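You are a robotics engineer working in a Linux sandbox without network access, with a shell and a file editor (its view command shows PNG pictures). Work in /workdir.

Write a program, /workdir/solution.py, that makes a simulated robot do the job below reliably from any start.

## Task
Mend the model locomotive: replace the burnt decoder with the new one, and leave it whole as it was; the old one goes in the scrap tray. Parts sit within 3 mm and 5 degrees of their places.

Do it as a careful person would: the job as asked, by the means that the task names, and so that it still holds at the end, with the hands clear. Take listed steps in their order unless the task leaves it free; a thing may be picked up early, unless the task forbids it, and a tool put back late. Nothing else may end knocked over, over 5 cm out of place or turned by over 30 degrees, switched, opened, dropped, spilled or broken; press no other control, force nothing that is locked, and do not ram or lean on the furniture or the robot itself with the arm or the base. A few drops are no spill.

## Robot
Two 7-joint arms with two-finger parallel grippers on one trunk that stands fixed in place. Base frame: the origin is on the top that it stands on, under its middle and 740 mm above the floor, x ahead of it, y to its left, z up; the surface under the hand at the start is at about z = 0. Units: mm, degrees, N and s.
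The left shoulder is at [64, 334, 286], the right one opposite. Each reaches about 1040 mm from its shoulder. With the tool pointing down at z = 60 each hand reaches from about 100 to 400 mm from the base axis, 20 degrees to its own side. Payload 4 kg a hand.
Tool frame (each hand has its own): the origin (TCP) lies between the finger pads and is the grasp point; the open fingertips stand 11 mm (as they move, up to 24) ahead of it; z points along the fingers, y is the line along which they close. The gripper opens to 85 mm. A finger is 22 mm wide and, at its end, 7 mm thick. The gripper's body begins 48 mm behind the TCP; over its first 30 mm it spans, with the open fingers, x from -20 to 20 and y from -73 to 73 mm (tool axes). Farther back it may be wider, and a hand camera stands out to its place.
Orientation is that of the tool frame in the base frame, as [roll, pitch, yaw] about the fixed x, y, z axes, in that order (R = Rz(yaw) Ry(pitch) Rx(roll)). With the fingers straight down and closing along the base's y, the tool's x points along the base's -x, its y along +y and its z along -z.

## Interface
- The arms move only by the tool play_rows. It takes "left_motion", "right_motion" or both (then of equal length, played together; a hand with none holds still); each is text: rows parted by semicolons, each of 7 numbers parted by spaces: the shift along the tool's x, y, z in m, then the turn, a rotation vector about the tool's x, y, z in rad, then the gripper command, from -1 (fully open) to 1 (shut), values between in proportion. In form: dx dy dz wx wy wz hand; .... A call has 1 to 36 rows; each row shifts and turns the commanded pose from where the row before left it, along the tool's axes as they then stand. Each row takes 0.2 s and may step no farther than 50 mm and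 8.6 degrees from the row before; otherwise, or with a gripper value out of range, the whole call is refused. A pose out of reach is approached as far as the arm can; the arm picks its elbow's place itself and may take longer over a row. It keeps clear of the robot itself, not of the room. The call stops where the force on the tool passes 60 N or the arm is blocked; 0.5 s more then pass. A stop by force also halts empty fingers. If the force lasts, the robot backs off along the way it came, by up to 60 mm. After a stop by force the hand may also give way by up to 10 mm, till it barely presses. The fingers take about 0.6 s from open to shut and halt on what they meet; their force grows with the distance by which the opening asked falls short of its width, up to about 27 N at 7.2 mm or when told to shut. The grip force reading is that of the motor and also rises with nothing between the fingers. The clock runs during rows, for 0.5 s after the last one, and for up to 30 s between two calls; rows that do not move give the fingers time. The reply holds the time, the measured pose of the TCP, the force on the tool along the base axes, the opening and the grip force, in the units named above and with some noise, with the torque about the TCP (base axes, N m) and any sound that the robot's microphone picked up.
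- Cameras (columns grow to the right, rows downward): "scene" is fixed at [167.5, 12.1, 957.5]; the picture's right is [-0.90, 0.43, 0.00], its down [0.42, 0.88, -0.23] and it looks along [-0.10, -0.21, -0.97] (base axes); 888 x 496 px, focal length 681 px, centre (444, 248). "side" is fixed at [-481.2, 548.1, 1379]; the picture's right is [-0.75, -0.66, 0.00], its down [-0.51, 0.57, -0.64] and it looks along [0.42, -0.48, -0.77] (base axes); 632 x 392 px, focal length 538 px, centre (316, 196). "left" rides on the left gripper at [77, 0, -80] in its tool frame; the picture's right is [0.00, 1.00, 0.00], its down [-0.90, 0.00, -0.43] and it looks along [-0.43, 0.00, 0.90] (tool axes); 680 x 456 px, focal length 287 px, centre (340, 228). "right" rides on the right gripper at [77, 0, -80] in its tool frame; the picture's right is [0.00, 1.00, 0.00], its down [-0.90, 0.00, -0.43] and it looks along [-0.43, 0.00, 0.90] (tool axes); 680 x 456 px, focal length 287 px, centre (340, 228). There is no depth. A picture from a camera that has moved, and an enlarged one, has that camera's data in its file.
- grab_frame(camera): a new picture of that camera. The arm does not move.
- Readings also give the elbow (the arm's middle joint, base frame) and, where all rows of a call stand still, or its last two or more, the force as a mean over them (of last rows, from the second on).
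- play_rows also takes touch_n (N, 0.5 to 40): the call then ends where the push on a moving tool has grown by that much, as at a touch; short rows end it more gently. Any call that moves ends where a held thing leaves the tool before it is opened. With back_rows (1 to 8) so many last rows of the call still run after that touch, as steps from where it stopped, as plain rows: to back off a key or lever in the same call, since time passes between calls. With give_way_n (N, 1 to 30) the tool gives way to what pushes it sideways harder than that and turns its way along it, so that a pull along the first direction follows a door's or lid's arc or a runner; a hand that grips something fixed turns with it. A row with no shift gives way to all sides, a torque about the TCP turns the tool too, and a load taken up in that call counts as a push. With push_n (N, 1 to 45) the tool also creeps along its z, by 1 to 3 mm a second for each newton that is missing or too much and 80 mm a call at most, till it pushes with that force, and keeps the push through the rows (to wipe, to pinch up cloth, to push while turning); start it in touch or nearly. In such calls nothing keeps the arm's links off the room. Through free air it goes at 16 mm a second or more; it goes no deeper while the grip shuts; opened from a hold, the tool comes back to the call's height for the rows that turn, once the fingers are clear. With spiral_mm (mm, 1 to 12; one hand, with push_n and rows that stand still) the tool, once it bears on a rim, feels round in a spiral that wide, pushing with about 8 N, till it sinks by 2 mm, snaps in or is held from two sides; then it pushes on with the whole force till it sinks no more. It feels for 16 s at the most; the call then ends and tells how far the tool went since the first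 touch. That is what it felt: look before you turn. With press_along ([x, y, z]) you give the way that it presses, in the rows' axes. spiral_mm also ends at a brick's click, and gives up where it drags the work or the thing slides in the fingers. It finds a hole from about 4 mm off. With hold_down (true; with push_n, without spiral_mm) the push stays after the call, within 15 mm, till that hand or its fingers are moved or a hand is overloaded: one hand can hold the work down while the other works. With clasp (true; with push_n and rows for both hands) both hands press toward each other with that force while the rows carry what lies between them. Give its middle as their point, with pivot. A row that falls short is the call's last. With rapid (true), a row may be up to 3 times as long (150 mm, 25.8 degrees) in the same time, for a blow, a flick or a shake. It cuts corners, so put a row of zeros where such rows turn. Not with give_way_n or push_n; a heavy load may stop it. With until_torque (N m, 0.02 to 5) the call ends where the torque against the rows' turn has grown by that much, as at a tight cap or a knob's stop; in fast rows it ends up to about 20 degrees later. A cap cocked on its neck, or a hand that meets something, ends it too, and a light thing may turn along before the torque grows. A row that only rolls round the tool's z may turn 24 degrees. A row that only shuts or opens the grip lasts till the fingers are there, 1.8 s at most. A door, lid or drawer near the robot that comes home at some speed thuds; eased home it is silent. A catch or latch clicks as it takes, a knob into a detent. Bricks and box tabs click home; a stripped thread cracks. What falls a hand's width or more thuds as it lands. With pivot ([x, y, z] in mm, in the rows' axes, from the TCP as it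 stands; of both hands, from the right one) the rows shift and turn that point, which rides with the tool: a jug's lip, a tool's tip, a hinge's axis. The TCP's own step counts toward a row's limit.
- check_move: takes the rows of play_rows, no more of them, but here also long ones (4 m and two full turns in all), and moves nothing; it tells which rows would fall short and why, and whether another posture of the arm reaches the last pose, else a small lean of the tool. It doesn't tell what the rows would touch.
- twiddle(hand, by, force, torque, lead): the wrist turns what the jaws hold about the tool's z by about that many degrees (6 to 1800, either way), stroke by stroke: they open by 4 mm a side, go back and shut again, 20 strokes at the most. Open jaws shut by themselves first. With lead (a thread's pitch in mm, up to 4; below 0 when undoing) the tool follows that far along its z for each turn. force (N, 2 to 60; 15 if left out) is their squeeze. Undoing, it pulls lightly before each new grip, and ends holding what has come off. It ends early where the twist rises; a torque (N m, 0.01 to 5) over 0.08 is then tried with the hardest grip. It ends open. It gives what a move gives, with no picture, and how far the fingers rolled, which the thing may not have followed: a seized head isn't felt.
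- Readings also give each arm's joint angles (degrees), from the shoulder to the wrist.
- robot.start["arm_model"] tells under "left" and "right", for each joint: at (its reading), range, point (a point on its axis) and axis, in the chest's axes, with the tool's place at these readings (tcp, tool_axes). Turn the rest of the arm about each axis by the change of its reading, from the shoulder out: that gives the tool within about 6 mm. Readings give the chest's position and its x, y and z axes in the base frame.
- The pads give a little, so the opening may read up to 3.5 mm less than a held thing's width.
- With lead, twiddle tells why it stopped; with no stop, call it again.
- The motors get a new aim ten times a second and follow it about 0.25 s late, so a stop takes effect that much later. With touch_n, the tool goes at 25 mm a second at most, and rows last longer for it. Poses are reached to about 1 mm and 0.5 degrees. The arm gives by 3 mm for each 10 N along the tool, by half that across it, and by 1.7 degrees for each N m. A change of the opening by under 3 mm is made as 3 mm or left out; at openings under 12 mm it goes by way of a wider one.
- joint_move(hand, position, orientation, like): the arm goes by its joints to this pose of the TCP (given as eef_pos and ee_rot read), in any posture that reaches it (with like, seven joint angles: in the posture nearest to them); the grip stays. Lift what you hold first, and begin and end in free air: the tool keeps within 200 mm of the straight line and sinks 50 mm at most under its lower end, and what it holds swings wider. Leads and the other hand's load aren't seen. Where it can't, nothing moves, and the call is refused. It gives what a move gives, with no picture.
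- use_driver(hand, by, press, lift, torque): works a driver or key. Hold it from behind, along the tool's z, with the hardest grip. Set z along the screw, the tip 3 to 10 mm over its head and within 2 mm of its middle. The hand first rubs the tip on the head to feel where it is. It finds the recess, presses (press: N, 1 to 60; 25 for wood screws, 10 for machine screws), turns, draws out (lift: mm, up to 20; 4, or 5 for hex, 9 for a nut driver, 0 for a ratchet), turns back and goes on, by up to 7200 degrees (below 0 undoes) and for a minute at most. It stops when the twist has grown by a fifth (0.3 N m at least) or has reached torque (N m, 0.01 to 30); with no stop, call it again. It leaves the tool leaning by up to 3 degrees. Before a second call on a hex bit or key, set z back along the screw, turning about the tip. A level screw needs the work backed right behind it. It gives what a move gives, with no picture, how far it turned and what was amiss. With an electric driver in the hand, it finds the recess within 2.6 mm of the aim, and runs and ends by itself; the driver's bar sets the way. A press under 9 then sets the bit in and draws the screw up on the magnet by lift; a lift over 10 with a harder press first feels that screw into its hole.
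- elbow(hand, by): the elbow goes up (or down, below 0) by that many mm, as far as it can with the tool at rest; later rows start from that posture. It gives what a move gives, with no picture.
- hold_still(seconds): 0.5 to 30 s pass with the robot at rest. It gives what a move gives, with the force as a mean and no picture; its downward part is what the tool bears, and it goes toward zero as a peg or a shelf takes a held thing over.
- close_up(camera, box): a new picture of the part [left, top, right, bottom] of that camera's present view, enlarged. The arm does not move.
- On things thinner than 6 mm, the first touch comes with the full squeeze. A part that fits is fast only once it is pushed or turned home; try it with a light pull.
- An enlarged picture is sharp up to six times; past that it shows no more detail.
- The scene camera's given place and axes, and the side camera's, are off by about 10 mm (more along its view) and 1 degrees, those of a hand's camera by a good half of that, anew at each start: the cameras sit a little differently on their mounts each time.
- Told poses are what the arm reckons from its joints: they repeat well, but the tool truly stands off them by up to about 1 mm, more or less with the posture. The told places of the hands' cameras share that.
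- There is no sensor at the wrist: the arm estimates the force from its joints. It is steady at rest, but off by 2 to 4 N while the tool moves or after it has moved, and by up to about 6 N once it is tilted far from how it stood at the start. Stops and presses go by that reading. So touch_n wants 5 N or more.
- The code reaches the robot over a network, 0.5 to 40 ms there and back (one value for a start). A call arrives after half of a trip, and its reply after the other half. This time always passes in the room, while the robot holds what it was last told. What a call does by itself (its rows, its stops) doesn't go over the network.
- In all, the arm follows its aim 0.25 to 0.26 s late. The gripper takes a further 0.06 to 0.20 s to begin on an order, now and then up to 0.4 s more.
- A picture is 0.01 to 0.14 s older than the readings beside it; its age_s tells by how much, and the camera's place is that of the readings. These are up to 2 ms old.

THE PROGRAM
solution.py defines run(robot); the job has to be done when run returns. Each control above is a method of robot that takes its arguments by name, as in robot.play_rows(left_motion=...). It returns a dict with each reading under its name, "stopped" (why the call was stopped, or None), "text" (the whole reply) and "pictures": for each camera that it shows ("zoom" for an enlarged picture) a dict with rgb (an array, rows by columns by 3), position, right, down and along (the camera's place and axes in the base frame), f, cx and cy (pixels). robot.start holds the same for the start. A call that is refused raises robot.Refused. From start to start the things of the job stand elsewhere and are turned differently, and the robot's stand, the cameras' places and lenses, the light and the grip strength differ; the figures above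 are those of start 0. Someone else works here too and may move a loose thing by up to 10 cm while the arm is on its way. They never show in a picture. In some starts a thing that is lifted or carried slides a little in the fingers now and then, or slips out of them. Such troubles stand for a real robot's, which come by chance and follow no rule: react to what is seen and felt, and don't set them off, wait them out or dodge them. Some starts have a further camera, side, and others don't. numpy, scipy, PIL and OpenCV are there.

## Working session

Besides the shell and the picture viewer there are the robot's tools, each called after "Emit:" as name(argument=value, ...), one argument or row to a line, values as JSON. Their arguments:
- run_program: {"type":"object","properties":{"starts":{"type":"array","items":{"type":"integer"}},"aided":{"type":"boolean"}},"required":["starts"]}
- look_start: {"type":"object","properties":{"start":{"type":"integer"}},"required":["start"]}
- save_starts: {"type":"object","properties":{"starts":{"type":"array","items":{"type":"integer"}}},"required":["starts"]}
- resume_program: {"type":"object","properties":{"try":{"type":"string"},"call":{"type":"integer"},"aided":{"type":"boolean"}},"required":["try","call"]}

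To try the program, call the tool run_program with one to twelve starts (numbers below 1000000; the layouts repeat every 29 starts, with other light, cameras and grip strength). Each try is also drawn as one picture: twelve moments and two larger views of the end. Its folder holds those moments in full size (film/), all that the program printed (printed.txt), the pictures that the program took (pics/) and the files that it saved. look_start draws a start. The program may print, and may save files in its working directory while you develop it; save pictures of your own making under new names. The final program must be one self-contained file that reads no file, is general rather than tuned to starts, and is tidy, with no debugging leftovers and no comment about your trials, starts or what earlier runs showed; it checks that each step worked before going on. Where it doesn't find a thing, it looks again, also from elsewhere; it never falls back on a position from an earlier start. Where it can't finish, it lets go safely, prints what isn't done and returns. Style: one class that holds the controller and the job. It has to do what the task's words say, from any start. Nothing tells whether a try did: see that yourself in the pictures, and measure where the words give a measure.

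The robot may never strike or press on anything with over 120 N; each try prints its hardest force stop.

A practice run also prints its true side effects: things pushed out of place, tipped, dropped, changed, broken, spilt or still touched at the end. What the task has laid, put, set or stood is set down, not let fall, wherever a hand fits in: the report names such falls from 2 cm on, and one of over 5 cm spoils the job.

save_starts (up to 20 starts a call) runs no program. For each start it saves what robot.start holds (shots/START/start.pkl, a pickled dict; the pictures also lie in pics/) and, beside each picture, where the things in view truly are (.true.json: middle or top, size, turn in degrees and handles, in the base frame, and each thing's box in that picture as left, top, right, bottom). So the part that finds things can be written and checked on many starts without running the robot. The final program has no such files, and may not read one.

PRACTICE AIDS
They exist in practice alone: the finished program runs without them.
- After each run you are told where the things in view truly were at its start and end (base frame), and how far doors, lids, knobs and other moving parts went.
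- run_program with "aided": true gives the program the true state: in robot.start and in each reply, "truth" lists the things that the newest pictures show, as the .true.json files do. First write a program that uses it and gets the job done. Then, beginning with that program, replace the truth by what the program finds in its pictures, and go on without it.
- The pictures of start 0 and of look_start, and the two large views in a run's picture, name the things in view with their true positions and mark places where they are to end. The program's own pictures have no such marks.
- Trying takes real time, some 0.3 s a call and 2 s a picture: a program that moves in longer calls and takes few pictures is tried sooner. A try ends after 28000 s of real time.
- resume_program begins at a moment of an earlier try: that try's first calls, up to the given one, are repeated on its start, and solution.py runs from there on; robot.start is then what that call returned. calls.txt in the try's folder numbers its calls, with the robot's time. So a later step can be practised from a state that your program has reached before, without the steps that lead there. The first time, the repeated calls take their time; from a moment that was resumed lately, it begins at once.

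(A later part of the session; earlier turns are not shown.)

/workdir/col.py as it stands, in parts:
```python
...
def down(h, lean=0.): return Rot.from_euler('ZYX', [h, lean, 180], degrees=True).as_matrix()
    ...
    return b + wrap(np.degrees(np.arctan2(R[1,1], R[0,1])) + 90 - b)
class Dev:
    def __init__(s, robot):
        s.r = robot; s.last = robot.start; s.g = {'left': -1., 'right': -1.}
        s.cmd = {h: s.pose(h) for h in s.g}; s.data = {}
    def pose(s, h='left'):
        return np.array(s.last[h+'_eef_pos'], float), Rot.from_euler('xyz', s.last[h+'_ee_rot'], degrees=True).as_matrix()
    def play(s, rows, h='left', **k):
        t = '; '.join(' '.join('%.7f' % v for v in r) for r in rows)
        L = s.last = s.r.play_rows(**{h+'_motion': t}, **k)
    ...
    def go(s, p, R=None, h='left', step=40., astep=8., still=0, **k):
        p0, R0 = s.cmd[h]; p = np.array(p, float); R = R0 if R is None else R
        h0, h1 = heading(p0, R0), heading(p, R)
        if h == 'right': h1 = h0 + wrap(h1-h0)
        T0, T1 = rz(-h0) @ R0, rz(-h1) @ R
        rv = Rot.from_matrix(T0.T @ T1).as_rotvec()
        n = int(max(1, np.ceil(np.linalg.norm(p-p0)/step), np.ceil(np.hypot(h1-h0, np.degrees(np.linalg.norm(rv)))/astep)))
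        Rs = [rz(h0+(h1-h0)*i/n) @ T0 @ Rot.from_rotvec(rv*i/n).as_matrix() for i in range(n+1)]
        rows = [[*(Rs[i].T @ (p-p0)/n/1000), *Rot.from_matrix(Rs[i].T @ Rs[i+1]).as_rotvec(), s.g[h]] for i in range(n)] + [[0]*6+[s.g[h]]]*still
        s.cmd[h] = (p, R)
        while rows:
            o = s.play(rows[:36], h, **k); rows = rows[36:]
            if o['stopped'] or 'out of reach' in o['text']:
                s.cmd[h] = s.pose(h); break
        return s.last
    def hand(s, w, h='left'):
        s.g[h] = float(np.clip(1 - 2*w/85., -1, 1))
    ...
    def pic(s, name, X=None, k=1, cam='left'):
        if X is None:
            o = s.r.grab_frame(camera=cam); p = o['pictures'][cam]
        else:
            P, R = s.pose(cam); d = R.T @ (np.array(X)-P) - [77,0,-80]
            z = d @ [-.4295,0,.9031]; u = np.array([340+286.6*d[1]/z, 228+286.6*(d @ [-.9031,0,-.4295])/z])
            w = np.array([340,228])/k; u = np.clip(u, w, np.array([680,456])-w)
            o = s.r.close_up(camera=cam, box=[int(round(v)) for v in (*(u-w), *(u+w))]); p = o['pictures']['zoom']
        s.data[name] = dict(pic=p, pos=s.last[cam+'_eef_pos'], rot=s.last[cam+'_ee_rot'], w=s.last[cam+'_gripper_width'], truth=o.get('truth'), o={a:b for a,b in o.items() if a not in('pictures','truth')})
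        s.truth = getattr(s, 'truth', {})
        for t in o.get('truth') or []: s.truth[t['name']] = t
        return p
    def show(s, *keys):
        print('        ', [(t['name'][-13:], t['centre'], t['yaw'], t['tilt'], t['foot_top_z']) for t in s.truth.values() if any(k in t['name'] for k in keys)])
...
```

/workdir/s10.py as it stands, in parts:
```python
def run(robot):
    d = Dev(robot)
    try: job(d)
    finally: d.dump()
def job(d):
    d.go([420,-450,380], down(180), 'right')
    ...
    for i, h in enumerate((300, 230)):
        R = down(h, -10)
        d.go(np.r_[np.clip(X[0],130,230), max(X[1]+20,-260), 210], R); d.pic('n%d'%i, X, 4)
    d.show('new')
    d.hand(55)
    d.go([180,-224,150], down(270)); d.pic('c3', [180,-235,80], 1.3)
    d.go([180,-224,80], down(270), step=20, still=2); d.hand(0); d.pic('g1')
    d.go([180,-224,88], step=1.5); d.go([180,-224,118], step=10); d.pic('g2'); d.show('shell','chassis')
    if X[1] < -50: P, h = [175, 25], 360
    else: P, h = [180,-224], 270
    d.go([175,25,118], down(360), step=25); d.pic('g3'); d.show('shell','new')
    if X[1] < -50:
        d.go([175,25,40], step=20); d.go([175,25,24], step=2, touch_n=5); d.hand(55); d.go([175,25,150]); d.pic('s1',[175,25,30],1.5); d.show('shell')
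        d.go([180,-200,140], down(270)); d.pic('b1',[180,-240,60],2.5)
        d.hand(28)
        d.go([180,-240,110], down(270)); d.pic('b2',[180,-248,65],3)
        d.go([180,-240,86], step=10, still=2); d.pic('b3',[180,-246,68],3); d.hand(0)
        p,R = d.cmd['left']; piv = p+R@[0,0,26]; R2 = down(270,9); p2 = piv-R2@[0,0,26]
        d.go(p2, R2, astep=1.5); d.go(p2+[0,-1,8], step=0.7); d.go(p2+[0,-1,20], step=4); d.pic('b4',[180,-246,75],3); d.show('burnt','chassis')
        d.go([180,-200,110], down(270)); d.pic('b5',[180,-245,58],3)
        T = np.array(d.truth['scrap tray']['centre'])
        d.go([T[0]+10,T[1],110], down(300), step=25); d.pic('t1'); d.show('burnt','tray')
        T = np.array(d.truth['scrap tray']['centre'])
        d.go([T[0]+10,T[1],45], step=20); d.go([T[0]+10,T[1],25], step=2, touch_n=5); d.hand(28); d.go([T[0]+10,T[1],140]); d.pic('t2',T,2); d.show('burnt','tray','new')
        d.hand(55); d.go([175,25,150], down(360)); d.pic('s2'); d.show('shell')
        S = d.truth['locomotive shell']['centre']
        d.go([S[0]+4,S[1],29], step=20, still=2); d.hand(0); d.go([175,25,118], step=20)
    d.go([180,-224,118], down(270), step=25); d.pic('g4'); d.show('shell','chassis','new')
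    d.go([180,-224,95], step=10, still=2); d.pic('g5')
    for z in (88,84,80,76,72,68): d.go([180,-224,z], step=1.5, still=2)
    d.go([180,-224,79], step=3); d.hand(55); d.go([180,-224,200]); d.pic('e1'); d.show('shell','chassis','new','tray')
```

View /workdir/v/t.png

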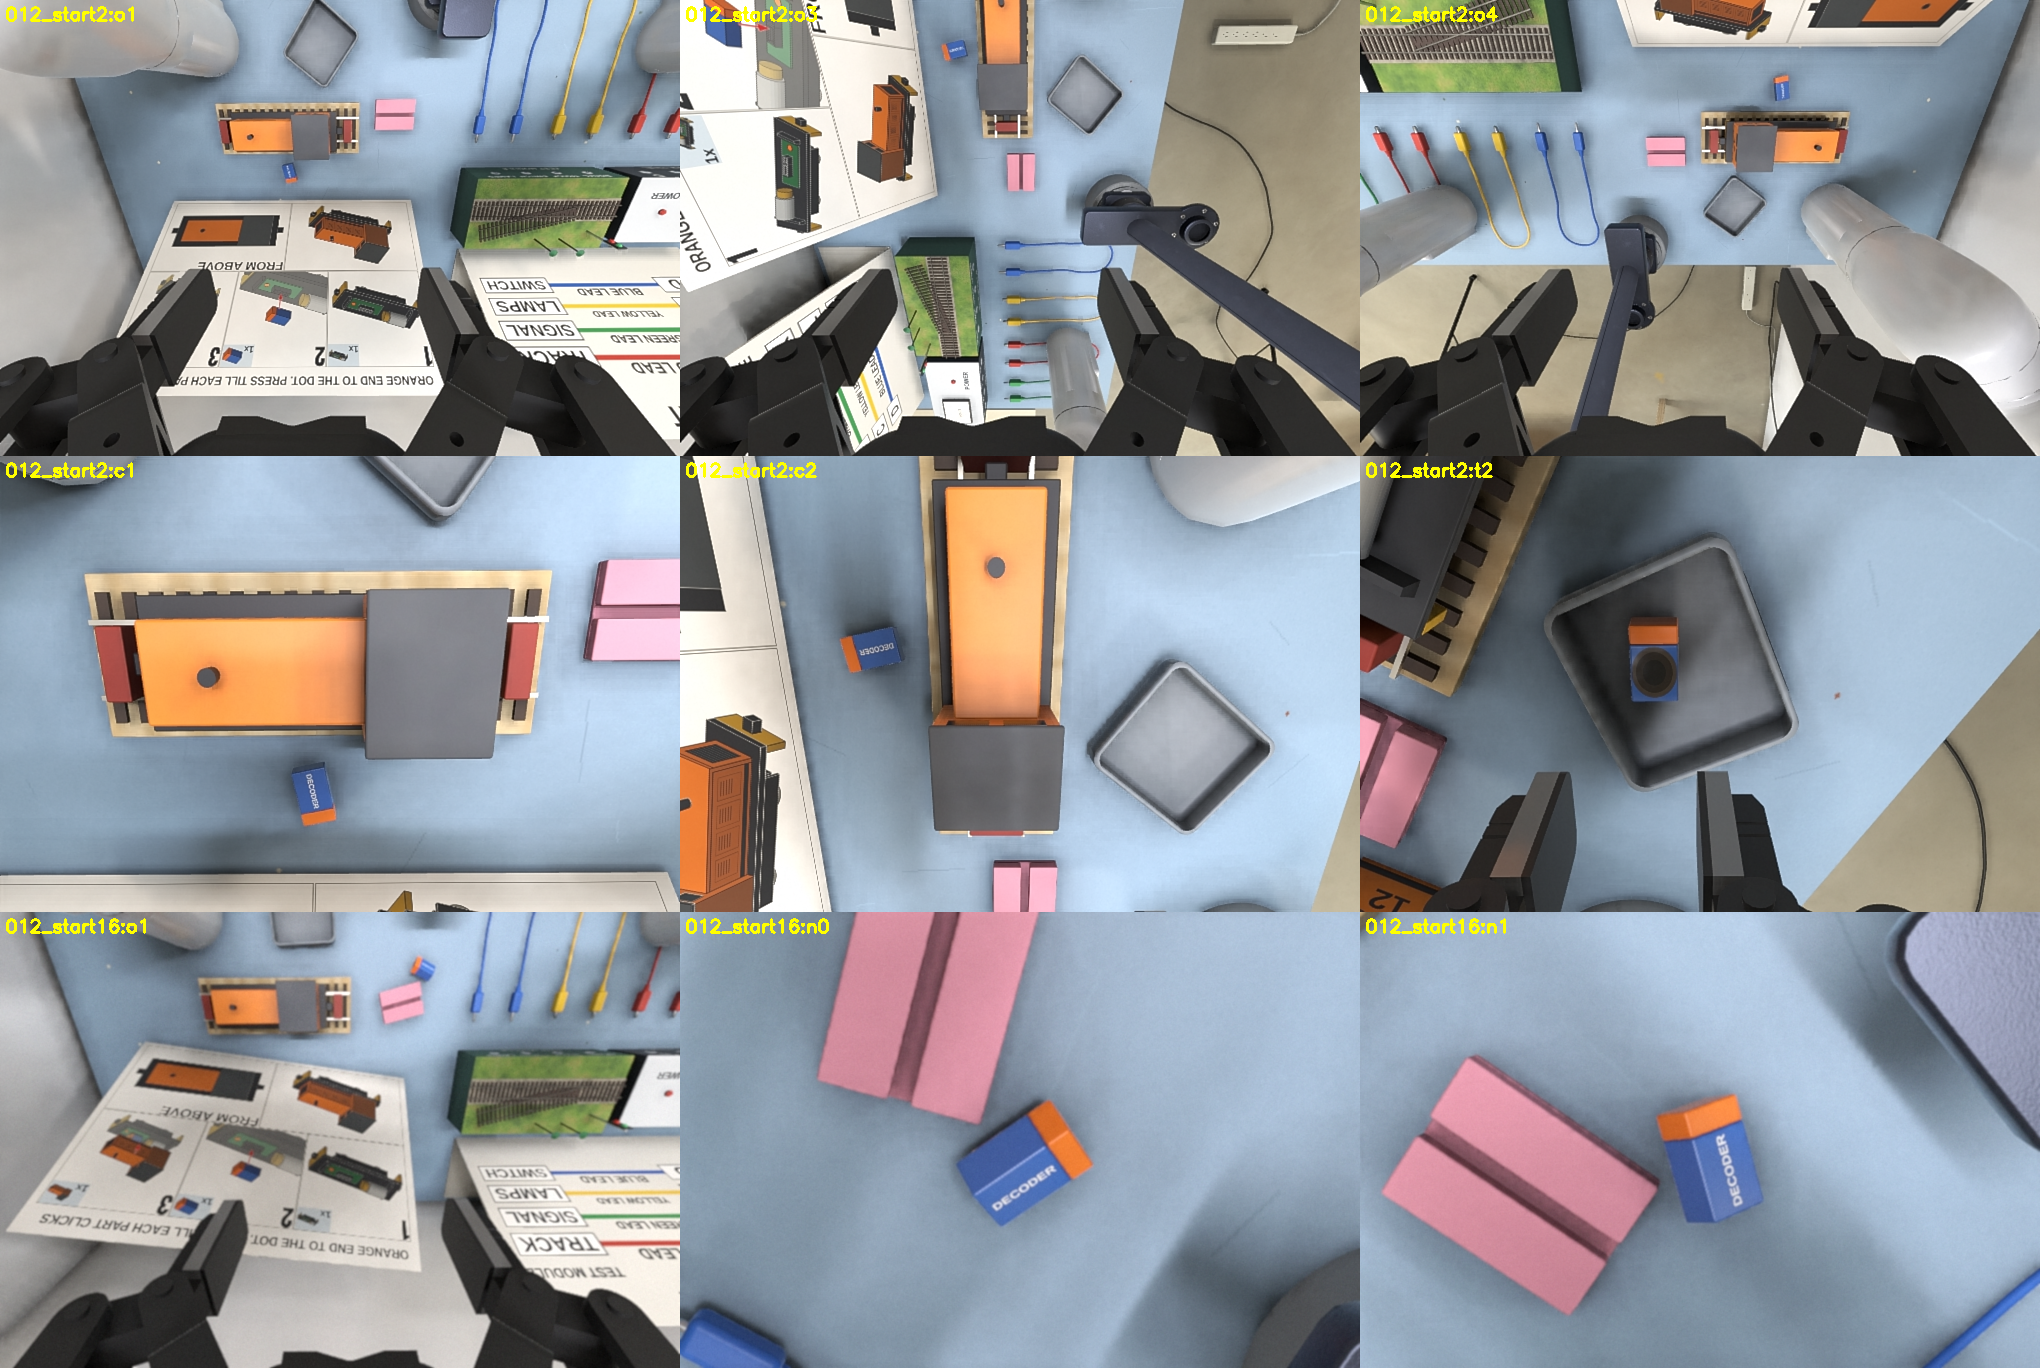

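```bash
cd /workdir; python3 -c "
import pickle
for s in range(29):
    o=pickle.load(open(f'shots/{s}/start.pkl','rb'))
    print(s,o['right_eef_pos'],o['right_elbow'],o['right_joint angles'],o['left_elbow'],o['left_joint angles'])
"; cat > s11.py <<'E'
def run(robot):
    d = Dev(robot)
    def pr(o): print(o['right_eef_pos'], o['right_elbow'], o['right_joint angles'], o['stopped'], [l for l in o['text'].split('\n') if not (l.startswith(('left_','right_','chest','time_s','left joints','right joints')))])
    pr(d.go([420,-450,380], down(180), 'right'))
    for i in range(3):
        try: pr(robot.elbow(hand='right', by=100))
        except robot.Refused as e: print('ref', e)
    def t(rows): return '; '.join(' '.join('%.6f' % v for v in r) for r in rows)
    o = robot.check_move(left_motion=t([[0.25,-0.1,0,0,0,0,-1],[0,0,0,0,0,-1.57,-1],[0.1,0,0.2,0,0,0,-1],[0.3,0,0,0,0,0,-1]])); print(o)
    o = robot.check_move(left_motion=t([[0.25,-0.1,0,0,0,0,-1]])); print(o)
    o = robot.check_move(left_motion=t([[0.25,-0.1,0,0,0,0,-1],[0.2,0.15,0.25,0,0,0,-1]])); print(o)
E
cat col.py s11.py > solution.py
```

```text
0 [283.2, -361.9, 318.4] [76.0, -127.0, 654.0] [-96.7, -28.2, -52.4, 112.8, -22.0, 85.7, -130.3] [255.1, 164.2, 619.9] [41.6, 37.6, -10.4, 51.2, 6.3, 91.7, 130.3]
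1 [436.2, -450.8, 292.2] [190.9, -269.8, 681.1] [27.9, 19.3, 62.5, 95.8, -17.6, 75.7, -142.5] [244.8, 205.0, 643.1] [35.4, 32.2, -12.5, 49.5, 6.7, 98.9, 135.0]
2 [300.7, -452.5, 363.3] [27.9, -297.9, 704.2] [-52.6, -5.7, -22.2, 101.0, -2.2, 84.3, -149.3] [237.0, 156.2, 626.1] [45.7, 36.0, 3.6, 41.9, -2.2, 102.1, 136.8]
3 [256.5, -381.9, 341.1] [31.1, -165.0, 672.1] [-82.3, -22.9, -40.5, 111.5, -14.7, 86.6, -134.8] [242.9, 212.9, 646.2] [34.1, 31.2, -13.3, 55.3, 6.8, 94.1, 135.0]
4 [350.1, -462.2, 319.1] [70.9, -339.1, 706.1] [-14.7, 1.7, 10.4, 102.7, -0.4, 75.6, -154.7] [229.8, 148.0, 625.0] [48.2, 36.1, 9.1, 43.5, -5.4, 100.6, 138.1]
5 [274.2, -369.5, 288.3] [71.0, -136.8, 660.1] [-95.7, -26.6, -53.0, 118.5, -21.4, 79.1, -130.1] [235.9, 160.0, 627.9] [45.3, 35.5, 3.5, 42.9, -2.1, 101.7, 137.1]
6 [293.1, -457.6, 377.6] [25.0, -291.8, 704.0] [-54.0, -6.6, -21.5, 99.1, -2.3, 87.0, -147.3] [210.8, 180.1, 649.0] [46.3, 30.2, 13.3, 52.4, -6.7, 98.1, 144.2]
7 [336.1, -427.3, 370.1] [38.9, -325.0, 705.9] [-27.4, -2.7, -7.3, 97.5, -0.3, 85.0, -159.8] [240.0, 145.9, 619.0] [46.9, 37.6, 4.1, 39.0, -2.6, 103.5, 135.8]
8 [290.4, -357.5, 301.9] [70.1, -139.0, 661.1] [-95.3, -26.3, -55.6, 114.8, -21.9, 81.4, -134.0] [224.0, 194.1, 649.0] [41.1, 30.4, 1.8, 51.7, -0.9, 97.9, 140.4]
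9 [341.1, -422.8, 377.4] [42.9, -328.1, 706.2] [-24.5, -2.2, -5.7, 95.6, -0.2, 86.6, -161.3] [239.0, 147.0, 619.9] [46.8, 37.4, 4.1, 39.4, -2.5, 103.3, 135.9]
10 [414.7, -470.9, 381.3] [158.0, -289.0, 692.9] [27.7, 13.8, 64.8, 84.2, -12.4, 89.8, -143.6] [233.9, 163.9, 631.1] [44.8, 34.8, 3.2, 44.1, -1.9, 101.2, 137.5]
11 [254.6, -382.7, 312.8] [31.9, -167.2, 672.9] [-82.6, -22.5, -42.0, 116.4, -15.1, 81.1, -134.8] [240.0, 145.1, 618.1] [47.1, 37.8, 4.2, 38.6, -2.6, 103.7, 135.7]
12 [417.7, -466.9, 367.3] [152.7, -299.0, 695.0] [23.5, 12.7, 57.1, 86.2, -10.7, 86.9, -146.3] [242.0, 206.8, 645.1] [35.3, 31.6, -11.6, 50.5, 6.1, 98.5, 135.7]
13 [282.7, -362.5, 353.6] [79.0, -124.0, 651.9] [-97.3, -28.8, -49.3, 107.1, -21.6, 92.4, -129.2] [237.0, 156.9, 626.0] [45.7, 35.9, 3.6, 42.0, -2.2, 102.1, 136.8]
14 [427.2, -459.3, 379.4] [170.1, -277.9, 689.1] [29.7, 16.0, 66.9, 83.3, -14.7, 90.3, -143.7] [223.8, 168.0, 638.0] [46.0, 33.0, 7.7, 50.3, -4.2, 96.9, 139.9]
15 [401.3, -438.2, 297.5] [185.1, -219.3, 672.0] [45.4, 22.6, 87.4, 101.4, -23.0, 78.5, -133.5] [243.1, 222.9, 649.0] [31.8, 30.5, -16.1, 55.5, 8.1, 94.9, 135.0]
16 [288.7, -358.1, 294.1] [67.9, -141.9, 662.0] [-95.0, -25.8, -56.3, 116.1, -21.6, 79.7, -134.5] [225.0, 169.1, 636.9] [45.6, 33.2, 6.6, 50.1, -3.6, 96.8, 139.4]
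17 [368.5, -450.0, 349.3] [78.9, -336.0, 706.2] [-0.1, 2.3, 22.6, 96.5, -0.9, 81.4, -157.2] [227.1, 158.0, 632.0] [47.0, 34.6, 7.9, 47.4, -4.5, 98.3, 138.8]
18 [297.1, -455.0, 284.1] [35.8, -320.9, 705.9] [-32.3, -3.4, -4.0, 114.3, -0.2, 69.0, -151.7] [213.9, 172.9, 643.8] [47.0, 31.4, 13.3, 50.4, -6.9, 98.8, 143.3]
19 [411.7, -472.8, 378.2] [152.0, -295.0, 694.9] [25.8, 12.8, 61.8, 85.0, -11.3, 88.9, -144.3] [231.0, 174.0, 637.1] [43.7, 33.4, 2.8, 46.5, -1.5, 100.1, 138.4]
20 [267.3, -373.8, 290.6] [34.2, -176.8, 676.8] [-83.1, -21.0, -47.7, 118.8, -15.7, 76.1, -138.8] [243.9, 205.1, 643.0] [35.6, 32.0, -11.8, 50.5, 6.3, 98.0, 135.2]
21 [429.8, -457.7, 289.7] [186.0, -276.9, 684.2] [26.5, 18.2, 61.2, 96.9, -16.6, 74.7, -142.1] [230.1, 175.1, 638.0] [43.7, 33.0, 3.4, 47.3, -1.8, 99.7, 139.0]
22 [300.3, -348.2, 328.5] [73.9, -131.0, 657.0] [-96.3, -27.5, -55.9, 109.4, -22.5, 87.1, -135.2] [255.0, 166.0, 621.1] [41.3, 37.3, -11.0, 48.3, 6.6, 94.7, 130.5]
23 [410.9, -455.2, 376.4] [160.9, -263.0, 689.0] [38.3, 15.8, 77.3, 86.7, -15.4, 89.6, -141.3] [221.8, 194.8, 650.0] [41.4, 30.0, 2.8, 53.8, -1.4, 96.3, 140.9]
24 [262.5, -377.4, 366.3] [30.9, -165.0, 671.9] [-82.2, -22.9, -40.6, 106.7, -14.7, 91.0, -136.3] [239.1, 149.1, 621.0] [46.6, 37.1, 4.3, 40.0, -2.7, 103.0, 136.2]
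25 [434.9, -451.5, 297.4] [185.9, -276.0, 684.0] [26.9, 18.2, 60.7, 95.2, -16.4, 76.2, -143.5] [239.0, 144.0, 619.1] [47.3, 37.7, 1.7, 48.6, -1.0, 93.7, 134.0]
26 [262.1, -377.5, 348.6] [30.9, -165.1, 671.9] [-82.5, -22.9, -41.5, 109.8, -15.0, 87.9, -136.1] [258.0, 161.9, 617.1] [41.6, 38.4, -12.0, 41.2, 7.5, 100.9, 130.4]
27 [410.8, -473.3, 314.3] [164.1, -290.8, 691.7] [25.0, 14.6, 60.8, 95.3, -13.0, 77.8, -142.3] [237.8, 152.1, 622.9] [46.2, 36.6, 3.8, 40.8, -2.3, 102.7, 136.4]
28 [350.6, -415.2, 343.4] [51.0, -333.9, 707.1] [-13.8, -1.0, 2.7, 100.8, 0.0, 80.2, -163.5] [244.0, 209.8, 645.2] [34.7, 31.7, -13.1, 53.8, 6.9, 95.2, 134.8]
```

Emit:
run_program(
  starts=[0,16],
)

```text
start 0: the program ran to its end; ended at 6 s after 7 calls; force stops 0; side effects: none; picture: runs/013_start0/film.png
truly, at the start (base frame, mm): new decoder middle [272.0, -247.0, 10.0], turned 47.0 degrees; locomotive shell middle [180.0, -220.0, 79.0], turned -90.0 degrees; scrap top [91.0, -194.0, 4.0], turned 78.0 degrees; locomotive leaflet middle [407.0, -227.0, 133.0], turned -88.0 degrees; locomotive chassis middle [180.0, -220.0, 46.0], turned -90.0 degrees; scrap tray middle [91.0, -194.0, 11.0], turned 78.0 degrees; antistatic pad middle [160.0, -55.0, 6.0], turned -90.0 degrees; wiring chart middle [469.0, 295.0, 145.0], turned -90.0 degrees; blue plug middle [179.0, 80.0, 7.0], turned -90.0 degrees
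truly, at the end (base frame, mm): new decoder middle [272.0, -247.0, 10.0], turned 47.0 degrees; locomotive shell middle [180.0, -220.0, 79.0], turned -90.0 degrees; scrap top [91.0, -194.0, 4.0], turned 78.0 degrees; locomotive leaflet middle [407.0, -227.0, 133.0], turned -88.0 degrees; locomotive chassis middle [180.0, -220.0, 46.0], turned -90.0 degrees; antistatic pad middle [160.0, -55.0, 6.0], turned -90.0 degrees; wiring chart middle [469.0, 295.0, 145.0], turned -90.0 degrees; blue plug middle [179.0, 80.0, 7.0], turned -90.0 degrees
   r [420.2, -450.1, 379.5] [180.0, -0.1, -180.0] F [0.4, 0.2, -1.2] w 85.1 t 1.7
[420.2, -450.1, 379.5] [207.1, -220.9, 665.0] [-147.4, -24.9, -96.3, 81.7, -24.7, 95.0, -131.9] None []
[420.2, -450.3, 379.6] [160.0, -275.0, 691.0] [-158.6, -14.9, -122.5, 82.0, -12.5, 89.9, -144.9] None ['right hand out of reach, approached as far as the arm can: row 1']
[420.1, -450.3, 379.5] [146.9, -294.9, 695.9] [-168.2, -12.1, -136.8, 82.3, -8.2, 88.9, -149.2] None ['right hand out of reach, approached as far as the arm can: row 1']
[420.2, -450.2, 379.5] [146.9, -294.9, 695.9] [-168.1, -12.1, -136.8, 82.3, -8.3, 88.9, -149.2] None ['right hand out of reach, approached as far as the arm can: row 1']
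{'stopped': None, 'text': 'left hand would fall short: row 4 (row 4: joint 4 at its end (1 is at the shoulder); short by 201.0 mm and 0.0 degrees; no clear posture reaches the last pose from here)', 'left hand would fall short': 'row 4 (row 4: joint 4 at its end (1 is at the shoulder); short by 201.0 mm and 0.0 degrees; no clear posture reaches the last pose from here)', 'pictures': {}}
{'stopped': None, 'text': 'every row is in reach', 'every row is in reach': '', 'pictures': {}}
{'stopped': None, 'text': "left hand would fall short: row 2 (row 2: the arm would meet the robot's body; short by 68.0 mm and 0.0 degrees; no clear posture reaches the last pose from here)", 'left hand would fall short': "row 2 (row 2: the arm would meet the robot's body; short by 68.0 mm and 0.0 degrees; no clear posture reaches the last pose from here)", 'pictures': {}}

start 16: the program ran to its end; ended at 5 s after 7 calls; force stops 0; side effects: none; picture: runs/013_start16/film.png
truly, at the start (base frame, mm): new decoder middle [134.0, -8.0, 8.0], turned -116.0 degrees; locomotive shell middle [180.0, -220.0, 79.0], turned -90.0 degrees; scrap top [66.0, -175.0, 4.0], turned -88.0 degrees; locomotive leaflet middle [355.0, -241.0, 133.0], turned -98.0 degrees; locomotive chassis middle [180.0, -220.0, 46.0], turned -90.0 degrees; scrap tray middle [66.0, -175.0, 11.0], turned -88.0 degrees; wiring chart middle [469.0, 295.0, 145.0], turned -90.0 degrees; antistatic pad middle [176.0, -34.0, 6.0], turned -76.0 degrees
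truly, at the end (base frame, mm): new decoder middle [134.0, -8.0, 8.0], turned -116.0 degrees; locomotive shell middle [180.0, -220.0, 79.0], turned -90.0 degrees; scrap top [66.0, -175.0, 4.0], turned -88.0 degrees; locomotive leaflet middle [355.0, -241.0, 133.0], turned -98.0 degrees; wiring chart middle [469.0, 295.0, 145.0], turned -90.0 degrees
   r [420.7, -450.0, 380.3] [-180.0, -0.2, -180.0] F [-2.5, 1.1, -1.0] w 85.2 t 1.6
[420.7, -450.0, 380.3] [202.1, -226.0, 667.9] [-148.0, -23.8, -98.5, 81.4, -23.5, 94.6, -133.3] None []
[419.9, -449.4, 380.0] [148.9, -288.9, 694.8] [-165.0, -12.7, -132.6, 82.2, -9.3, 89.2, -148.2] None ['right hand out of reach, approached as far as the arm can: row 1']
[419.9, -449.5, 379.9] [150.1, -288.9, 695.1] [-165.0, -12.7, -132.6, 82.2, -9.3, 89.2, -148.2] None ['right hand out of reach, approached as far as the arm can: row 1']
[419.9, -449.5, 379.9] [150.1, -288.9, 695.1] [-165.0, -12.7, -132.6, 82.2, -9.3, 89.2, -148.2] None ['right hand out of reach, approached as far as the arm can: row 1']
{'stopped': None, 'text': 'left hand would fall short: row 4 (row 4: joint 4 at its end (1 is at the shoulder); short by 172.0 mm and 0.0 degrees; no clear posture reaches the last pose from here)', 'left hand would fall short': 'row 4 (row 4: joint 4 at its end (1 is at the shoulder); short by 172.0 mm and 0.0 degrees; no clear posture reaches the last pose from here)', 'pictures': {}}
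{'stopped': None, 'text': 'every row is in reach', 'every row is in reach': '', 'pictures': {}}
{'stopped': None, 'text': "left hand would fall short: row 2 (row 2: the arm would meet the robot's body; short by 93.0 mm and 0.0 degrees; no clear posture reaches the last pose from here; it does with the tool turned by [-21.0, 21.0, 0.0] degrees about the base axes)", 'left hand would fall short': "row 2 (row 2: the arm would meet the robot's body; short by 93.0 mm and 0.0 degrees; no clear posture reaches the last pose from here; it does with the tool turned by [-21.0, 21.0, 0.0] degrees about the base axes)", 'pictures': {}}
```

```bash
cd /workdir; python3 - <<'E'
s=open('s10.py').read()
s=s.replace("""    try: job(d)
""","""    try: job(d)
    except Abort: print('ABORT'); d.pic('ab'); d.show('shell','chassis','decoder')
""")
s=s.replace("""    d.go([420,-450,380], down(180), 'right')
""","""    d.go([330,-450,460], down(180), 'right')
    o = d.last = d.r.elbow(hand='right', by=150); print(o['right_elbow'], o['right_joint angles'])
""")
s=s.replace("""    d.go([175,25,118], down(360), step=25); d.pic('g3'); d.show('shell','new')
""","""    d.go([190,-60,135], down(300), step=25); d.go([190,-40,135], down(360), step=25); d.pic('g3'); d.show('shell','new')
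    if X[1] < -50: d.go([175,25,118])
""")
s=s.replace("d.go([175,25,118], step=20)\n    d.go([180,-224,118]","d.go([175,25,135], step=20)\n    d.go([190,-40,135], step=25); d.go([190,-60,135], down(300), step=25); d.go([180,-224,118]")
s=s.replace("if X[1] < -50:","if X[1] < -60:")
s=s.replace("down(300), step=25); d.pic('t1')","down(330), step=25); d.pic('t1')")
open('s10.py','w').write(s)
s=open('col.py').read()
s=s.replace("class Dev:","class Abort(Exception): pass\nclass Dev:")
s=s.replace("s.cmd[h] = s.pose(h); break","""s.cmd[h] = s.pose(h)
                if 'as much as was asked' not in o['text']: raise Abort()
                break""")
s=s.replace("o={a:b for a,b in o.items() if a not in('pictures','truth')})","o={a:b for a,b in s.last.items() if a not in('pictures','truth')})")
open('col.py','w').write(s)
E
cat col.py s10.py > solution.py
```

```text
(no output)
```

Emit:
run_program(
  starts=[0,7,8,10,12,13,15,17,19,21,22,25],
  aided=true,
)

```text
start 0: the program ran to its end; ended at 94 s after 80 calls; force stops 0; side effects: none; picture: runs/014_start0/film.png
truly, at the start (base frame, mm): new decoder middle [272.0, -247.0, 10.0], turned 47.0 degrees; locomotive shell middle [180.0, -220.0, 79.0], turned -90.0 degrees; scrap top [91.0, -194.0, 4.0], turned 78.0 degrees; locomotive leaflet middle [407.0, -227.0, 133.0], turned -88.0 degrees; locomotive chassis middle [180.0, -220.0, 46.0], turned -90.0 degrees; scrap tray middle [91.0, -194.0, 11.0], turned 78.0 degrees; antistatic pad middle [160.0, -55.0, 6.0], turned -90.0 degrees; wiring chart middle [469.0, 295.0, 145.0], turned -90.0 degrees; blue plug middle [179.0, 80.0, 7.0], turned -90.0 degrees
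truly, at the end (base frame, mm): new decoder middle [272.0, -247.0, 10.0], turned 47.0 degrees; locomotive shell middle [181.0, -223.0, 83.0], turned -90.0 degrees; burnt decoder middle [180.0, -218.0, 70.0], turned 90.0 degrees; scrap top [97.0, -183.0, 4.0], turned 79.0 degrees; locomotive chassis middle [180.0, -219.0, 46.0], turned -90.0 degrees; scrap tray middle [97.0, -183.0, 11.0], turned 79.0 degrees; locomotive leaflet middle [407.0, -227.0, 133.0], turned -88.0 degrees; antistatic pad middle [160.0, -55.0, 6.0], turned -90.0 degrees; blue plug middle [179.0, 80.0, 7.0], turned -90.0 degrees; blue lead middle [65.0, 109.0, 3.0]; blue plug middle [179.0, 138.0, 7.0], turned -90.0 degrees

   l [101.8, -194.9, 45.6] [180.0, 0.2, -29.9] F [1.0, 0.1, 0.8] w 0.0 t 60.3
   l [101.1, -195.0, 27.1] [180.0, 0.2, -30.0] F [0.8, 0.9, 4.6] w 0.0 t 62.8
   l [100.9, -195.5, 26.9] [179.9, 0.1, -30.0] F [1.2, -0.6, 4.1] w 28.1 t 63.9
   l [101.3, -194.8, 140.2] [179.9, 0.1, -30.0] F [1.8, -1.5, -0.3] w 28.1 t 65.1
         [('new decoder', [272.0, -247.0, 10.0], 47.0, 0, [0.0, 20.0]), ('scrap tray', [97.0, -183.0, 11.0], 79.0, 0, [0.0, 22.0]), ('burnt decoder', [180.0, -218.0, 70.0], 89.0, 107, [53.0, 87.0])]
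   l [101.3, -194.9, 140.6] [179.9, 0.1, -30.0] F [1.9, -0.7, 0.3] w 54.7 t 66.2
   l [175.4, 24.5, 151.5] [-179.8, 0.2, 0.3] F [2.1, -0.4, 0.3] w 54.7 t 68.0
         [('omotive shell', [168.0, 24.0, 29.0], 0.0, 0, [0.0, 57.0])]
   l [171.7, 23.5, 30.5] [-179.5, 0.1, 0.2] F [0.9, -0.4, 1.8] w 54.7 t 70.3
   l [171.7, 23.7, 30.4] [-179.6, 0.1, 0.2] F [0.7, -0.5, 1.6] w 38.0 t 72.0
   l [175.1, 24.7, 136.6] [-179.7, 0.1, 0.2] F [0.9, -1.5, -0.5] w 38.0 t 73.7
   l [190.1, -40.6, 136.1] [-179.7, 0.1, 0.2] F [0.6, 0.7, 0.5] w 38.0 t 74.8
   l [190.5, -61.0, 136.2] [-179.8, 0.1, -59.6] F [1.9, 0.5, 0.7] w 38.0 t 76.9
   l [180.6, -224.4, 118.9] [179.7, -0.1, -89.5] F [0.2, 0.6, -0.1] w 38.0 t 79.0
         [('new decoder', [272.0, -247.0, 10.0], 47.0, 0, [0.0, 20.0]), ('omotive shell', [181.0, -220.0, 115.0], -90.0, 3, [83.0, 147.0]), ('otive chassis', [180.0, -219.0, 46.0], -90.0, 0, [19.0, 73.0])]
   l [180.5, -224.9, 95.5] [179.9, 0.1, -89.8] F [0.0, 0.1, -0.4] w 38.0 t 80.6
   l [180.8, -225.4, 92.1] [179.9, 0.6, -89.8] F [-0.4, -0.8, 7.2] w 38.0 t 82.5
   l [180.4, -225.7, 89.1] [179.9, 0.4, -89.9] F [1.0, -3.4, 7.6] w 38.0 t 84.0
   l [180.5, -226.4, 86.3] [179.9, 0.2, -89.9] F [1.4, -3.5, 9.6] w 38.0 t 85.6
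   l [180.5, -226.4, 86.3] [179.9, 0.1, -89.9] F [1.0, -0.8, 15.2] w 38.0 t 87.1
   l [180.5, -226.4, 86.2] [179.9, -0.2, -89.9] F [0.3, 2.7, 21.6] w 38.0 t 88.6
   l [180.2, -226.8, 84.9] [179.9, -0.5, -89.9] F [0.5, 4.3, 25.6] w 38.0 t 90.2
   l [180.2, -226.9, 84.9] [179.9, -0.5, -89.9] F [2.1, -2.6, 6.7] w 38.0 t 91.5
   l [180.1, -226.9, 84.8] [179.9, -0.4, -89.9] F [0.7, -1.3, 1.3] w 55.2 t 92.8
   l [181.0, -224.9, 200.9] [-179.8, 0.0, -89.9] F [2.5, -0.9, 1.3] w 55.2 t 94.2
         [('new decoder', [272.0, -247.0, 10.0], 47.0, 0, [0.0, 20.0]), ('omotive shell', [181.0, -223.0, 83.0], -90.0, 4, [51.0, 116.0]), ('otive chassis', [180.0, -219.0, 46.0], -90.0, 0, [19.0, 73.0]), ('scrap tray', [97.0, -183.0, 11.0], 79.0, 0, [0.0, 22.0])]

start 7: the program ran to its end; ended at 51 s after 47 calls; force stops 0; side effects: none; picture: runs/014_start7/film.png
truly, at the start (base frame, mm): new decoder middle [179.0, 19.0, 10.0], turned -151.0 degrees; locomotive shell middle [180.0, -220.0, 79.0], turned -90.0 degrees; scrap top [66.0, -117.0, 4.0], turned -175.0 degrees; locomotive leaflet middle [331.0, -276.0, 133.0], turned -90.0 degrees; locomotive chassis middle [180.0, -220.0, 46.0], turned -90.0 degrees
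truly, at the end (base frame, mm): new decoder middle [179.0, 19.0, 10.0], turned -151.0 degrees; locomotive shell middle [180.0, -220.0, 79.0], turned -90.0 degrees; scrap top [66.0, -117.0, 4.0], turned -175.0 degrees; locomotive chassis middle [180.0, -220.0, 46.0], turned -90.0 degrees; locomotive leaflet middle [331.0, -276.0, 133.0], turned -90.0 degrees; scrap tray middle [66.0, -117.0, 11.0], turned -175.0 degrees; antistatic pad middle [160.0, -55.0, 6.0], turned -90.0 degrees; blue plug middle [179.0, 80.0, 7.0], turned -90.0 degrees; blue lead middle [65.0, 109.0, 3.0]; blue plug middle [179.0, 138.0, 7.0], turned -90.0 degrees
])]
   l [179.1, 39.5, 210.8] [-179.9, -10.1, -130.1] F [0.8, -0.5, -1.6] w 55.2 t 19.3
   l [180.5, -223.2, 150.3] [-179.9, -0.1, -90.0] F [1.1, -0.7, 0.0] w 55.2 t 21.3
   l [180.2, -223.3, 79.6] [-179.8, 0.1, -90.0] F [1.2, -0.7, 0.5] w 55.2 t 23.0
   l [180.1, -223.8, 80.7] [179.9, 0.0, -90.0] F [0.7, -0.6, 0.1] w 38.0 t 24.6
   l [180.0, -223.7, 88.1] [180.0, 0.0, -90.0] F [0.7, -0.3, -0.8] w 38.0 t 26.3
      > heard: pop
   l [180.6, -223.7, 118.2] [180.0, 0.0, -90.0] F [0.2, -0.3, -1.3] w 38.0 t 27.4
         [('omotive shell', [181.0, -219.0, 117.0], -90.0, 0, [88.0, 145.0]), ('otive chassis', [180.0, -220.0, 46.0], -90.0, 0, [19.0, 73.0])]
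   l [190.6, -59.5, 134.8] [180.0, 0.3, -59.9] F [1.4, 0.4, -1.2] w 38.0 t 29.5
   l [189.6, -39.4, 134.6] [-179.9, -0.1, -0.2] F [0.6, -0.8, -2.6] w 38.0 t 31.6
         [('new decoder', [179.0, 19.0, 10.0], -151.0, 0, [0.0, 20.0]), ('omotive shell', [185.0, -40.0, 133.0], 0.0, 0, [105.0, 162.0])]
   l [190.4, -39.6, 135.5] [-179.9, -0.1, -0.1] F [0.3, -1.0, -2.3] w 38.0 t 32.3
   l [191.1, -58.9, 134.7] [-180.0, 0.0, -59.8] F [0.2, 0.3, -2.7] w 38.0 t 34.4
   l [180.2, -223.4, 117.3] [179.8, 0.2, -89.9] F [0.7, 0.0, -0.6] w 38.0 t 36.3
         [('new decoder', [179.0, 19.0, 10.0], -151.0, 0, [0.0, 20.0]), ('omotive shell', [180.0, -219.0, 116.0], -90.0, 0, [87.0, 145.0]), ('otive chassis', [180.0, -220.0, 46.0], -90.0, 0, [19.0, 73.0])]
   l [180.5, -224.0, 94.7] [179.9, 0.2, -89.9] F [0.3, -0.4, -0.5] w 38.0 t 37.8
   l [179.8, -223.9, 88.2] [179.9, 0.2, -89.9] F [0.7, -0.8, -0.9] w 38.0 t 39.8
   l [180.0, -224.0, 84.4] [179.9, 0.2, -89.9] F [1.2, -0.1, -1.1] w 38.0 t 41.3
   l [180.5, -224.2, 81.8] [179.9, 0.1, -89.9] F [1.0, 0.5, 2.3] w 38.0 t 42.8
   l [180.5, -224.3, 81.7] [179.9, 0.0, -90.0] F [0.0, 1.3, 7.9] w 38.0 t 44.3
   l [180.6, -224.5, 81.5] [179.9, 0.0, -90.0] F [-0.7, 3.6, 14.7] w 38.0 t 45.8
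   l [180.2, -224.1, 80.5] [179.9, 0.0, -89.9] F [-1.5, 7.3, 20.7] w 38.0 t 47.3
      > heard: snap
   l [180.2, -224.1, 80.5] [179.9, 0.0, -89.9] F [0.6, 0.4, 2.0] w 38.0 t 48.6
   l [180.3, -224.2, 79.5] [179.9, 0.0, -89.9] F [0.3, -0.9, -0.7] w 54.8 t 49.7
   l [180.4, -223.9, 200.7] [180.0, 0.0, -90.0] F [1.3, -1.5, -1.2] w 54.8 t 51.0
         [('new decoder', [179.0, 19.0, 10.0], -151.0, 0, [0.0, 20.0]), ('omotive shell', [180.0, -220.0, 79.0], -90.0, 0, [51.0, 108.0]), ('otive chassis', [180.0, -220.0, 46.0], -90.0, 0, [19.0, 73.0]), ('scrap tray', [66.0, -117.0, 11.0], -175.0, 0, [0.0, 22.0])]

start 8: the program ran to its end; ended at 88 s after 80 calls; force stops 0; side effects: none; picture: runs/014_start8/film.png
truly, at the start (base frame, mm): new decoder middle [245.0, -342.0, 10.0], turned -95.0 degrees; locomotive shell middle [180.0, -220.0, 79.0], turned -90.0 degrees; scrap top [72.0, -115.0, 4.0], turned 13.0 degrees; locomotive leaflet middle [418.0, -267.0, 133.0], turned -86.0 degrees; locomotive chassis middle [180.0, -220.0, 46.0], turned -90.0 degrees; wiring chart middle [469.0, 295.0, 145.0], turned -90.0 degrees; scrap tray middle [72.0, -115.0, 11.0], turned 13.0 degrees; antistatic pad middle [160.0, -55.0, 6.0], turned -90.0 degrees
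truly, at the end (base frame, mm): new decoder middle [245.0, -342.0, 10.0], turned -95.0 degrees; locomotive shell middle [180.0, -220.0, 79.0], turned -90.0 degrees; burnt decoder middle [82.0, -116.0, 14.0], turned -30.0 degrees; scrap top [72.0, -115.0, 4.0], turned 13.0 degrees; locomotive chassis middle [180.0, -220.0, 46.0], turned -90.0 degrees; scrap tray middle [72.0, -115.0, 11.0], turned 13.0 degrees; antistatic pad middle [160.0, -55.0, 6.0], turned -90.0 degrees; locomotive leaflet middle [418.0, -267.0, 133.0], turned -86.0 degrees; blue plug middle [179.0, 80.0, 7.0], turned -90.0 degrees; blue lead middle [65.0, 109.0, 3.0]; blue plug middle [179.0, 138.0, 7.0], turned -90.0 degrees
eft hand): the force on the tool changed by as much as was asked; the commanded pose now lies on the row's line, as far along as the tool got
   l [82.4, -116.0, 37.5] [179.8, 0.0, -30.0] F [0.3, -0.4, 1.0] w 27.9 t 58.5
   l [82.3, -114.0, 139.9] [179.7, -0.1, -30.0] F [-0.8, 0.4, 0.0] w 27.9 t 59.6
         [('new decoder', [245.0, -342.0, 10.0], -95.0, 0, [0.0, 20.0]), ('scrap tray', [72.0, -115.0, 11.0], 13.0, 0, [0.0, 22.0]), ('burnt decoder', [82.0, -116.0, 14.0], -30.0, 0, [4.0, 24.0])]
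   l [82.1, -114.1, 139.7] [179.7, -0.1, -30.0] F [-0.7, 0.5, 0.2] w 54.9 t 60.7
   l [175.0, 25.3, 150.0] [179.8, 0.1, 0.1] F [-0.5, 1.1, -0.2] w 54.9 t 62.4
         [('omotive shell', [171.0, 25.0, 29.0], 0.0, 0, [0.0, 57.0])]
   l [174.8, 26.0, 28.5] [179.9, 0.1, 0.0] F [0.1, 1.2, -0.4] w 54.9 t 64.7
   l [174.8, 26.0, 28.8] [179.9, 0.1, 0.0] F [-0.2, 0.4, 0.0] w 38.0 t 66.3
   l [175.0, 26.0, 135.3] [179.9, 0.1, 0.0] F [0.2, -1.2, -1.7] w 38.0 t 68.0
   l [189.8, -39.4, 134.2] [180.0, 0.1, 0.1] F [1.6, -1.1, -0.7] w 38.0 t 69.2
   l [190.6, -59.8, 134.5] [179.9, 0.1, -59.8] F [1.7, 0.1, -0.7] w 38.0 t 71.3
   l [180.9, -223.8, 118.7] [179.9, 0.0, -89.5] F [0.1, 0.8, -0.4] w 38.0 t 73.3
         [('new decoder', [245.0, -342.0, 10.0], -95.0, 0, [0.0, 20.0]), ('omotive shell', [181.0, -219.0, 118.0], -89.0, 0, [89.0, 147.0]), ('otive chassis', [180.0, -219.0, 46.0], -90.0, 0, [19.0, 73.0])]
   l [180.3, -223.8, 94.4] [179.9, 0.0, -90.0] F [1.2, -0.6, 1.7] w 38.0 t 74.9
   l [180.1, -224.0, 88.1] [179.9, 0.0, -90.0] F [-1.0, 0.2, 0.6] w 38.0 t 76.8
   l [180.2, -224.3, 84.1] [179.9, 0.0, -90.0] F [-1.3, -0.5, -0.4] w 38.0 t 78.3
   l [180.3, -224.3, 80.7] [179.9, 0.1, -90.0] F [-1.2, -0.2, 1.5] w 38.0 t 79.8
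   l [180.3, -224.5, 80.6] [179.9, 0.1, -90.0] F [-1.7, 1.7, 7.3] w 38.0 t 81.3
   l [180.3, -224.6, 80.5] [179.9, 0.1, -90.0] F [-2.4, 4.5, 14.2] w 38.0 t 82.8
   l [180.2, -224.2, 79.5] [179.9, 0.1, -90.0] F [-2.8, 6.5, 19.4] w 38.0 t 84.4
      > heard: snap
   l [180.2, -224.2, 79.5] [179.9, 0.1, -90.0] F [-1.1, -0.8, 0.7] w 38.0 t 85.7
   l [180.2, -224.2, 79.4] [179.9, 0.1, -90.0] F [-1.1, -0.7, 0.2] w 54.9 t 86.6
   l [180.5, -223.9, 200.9] [179.9, 0.0, -90.0] F [0.3, -1.1, 1.5] w 54.9 t 88.1
         [('new decoder', [245.0, -342.0, 10.0], -95.0, 0, [0.0, 20.0]), ('omotive shell', [180.0, -220.0, 79.0], -90.0, 0, [51.0, 108.0]), ('otive chassis', [180.0, -220.0, 46.0], -90.0, 0, [19.0, 73.0]), ('scrap tray', [72.0, -115.0, 11.0], 13.0, 0, [0.0, 22.0])]

start 10: the program ran to its end; ended at 88 s after 80 calls; force stops 0; side effects: none; picture: runs/014_start10/film.png
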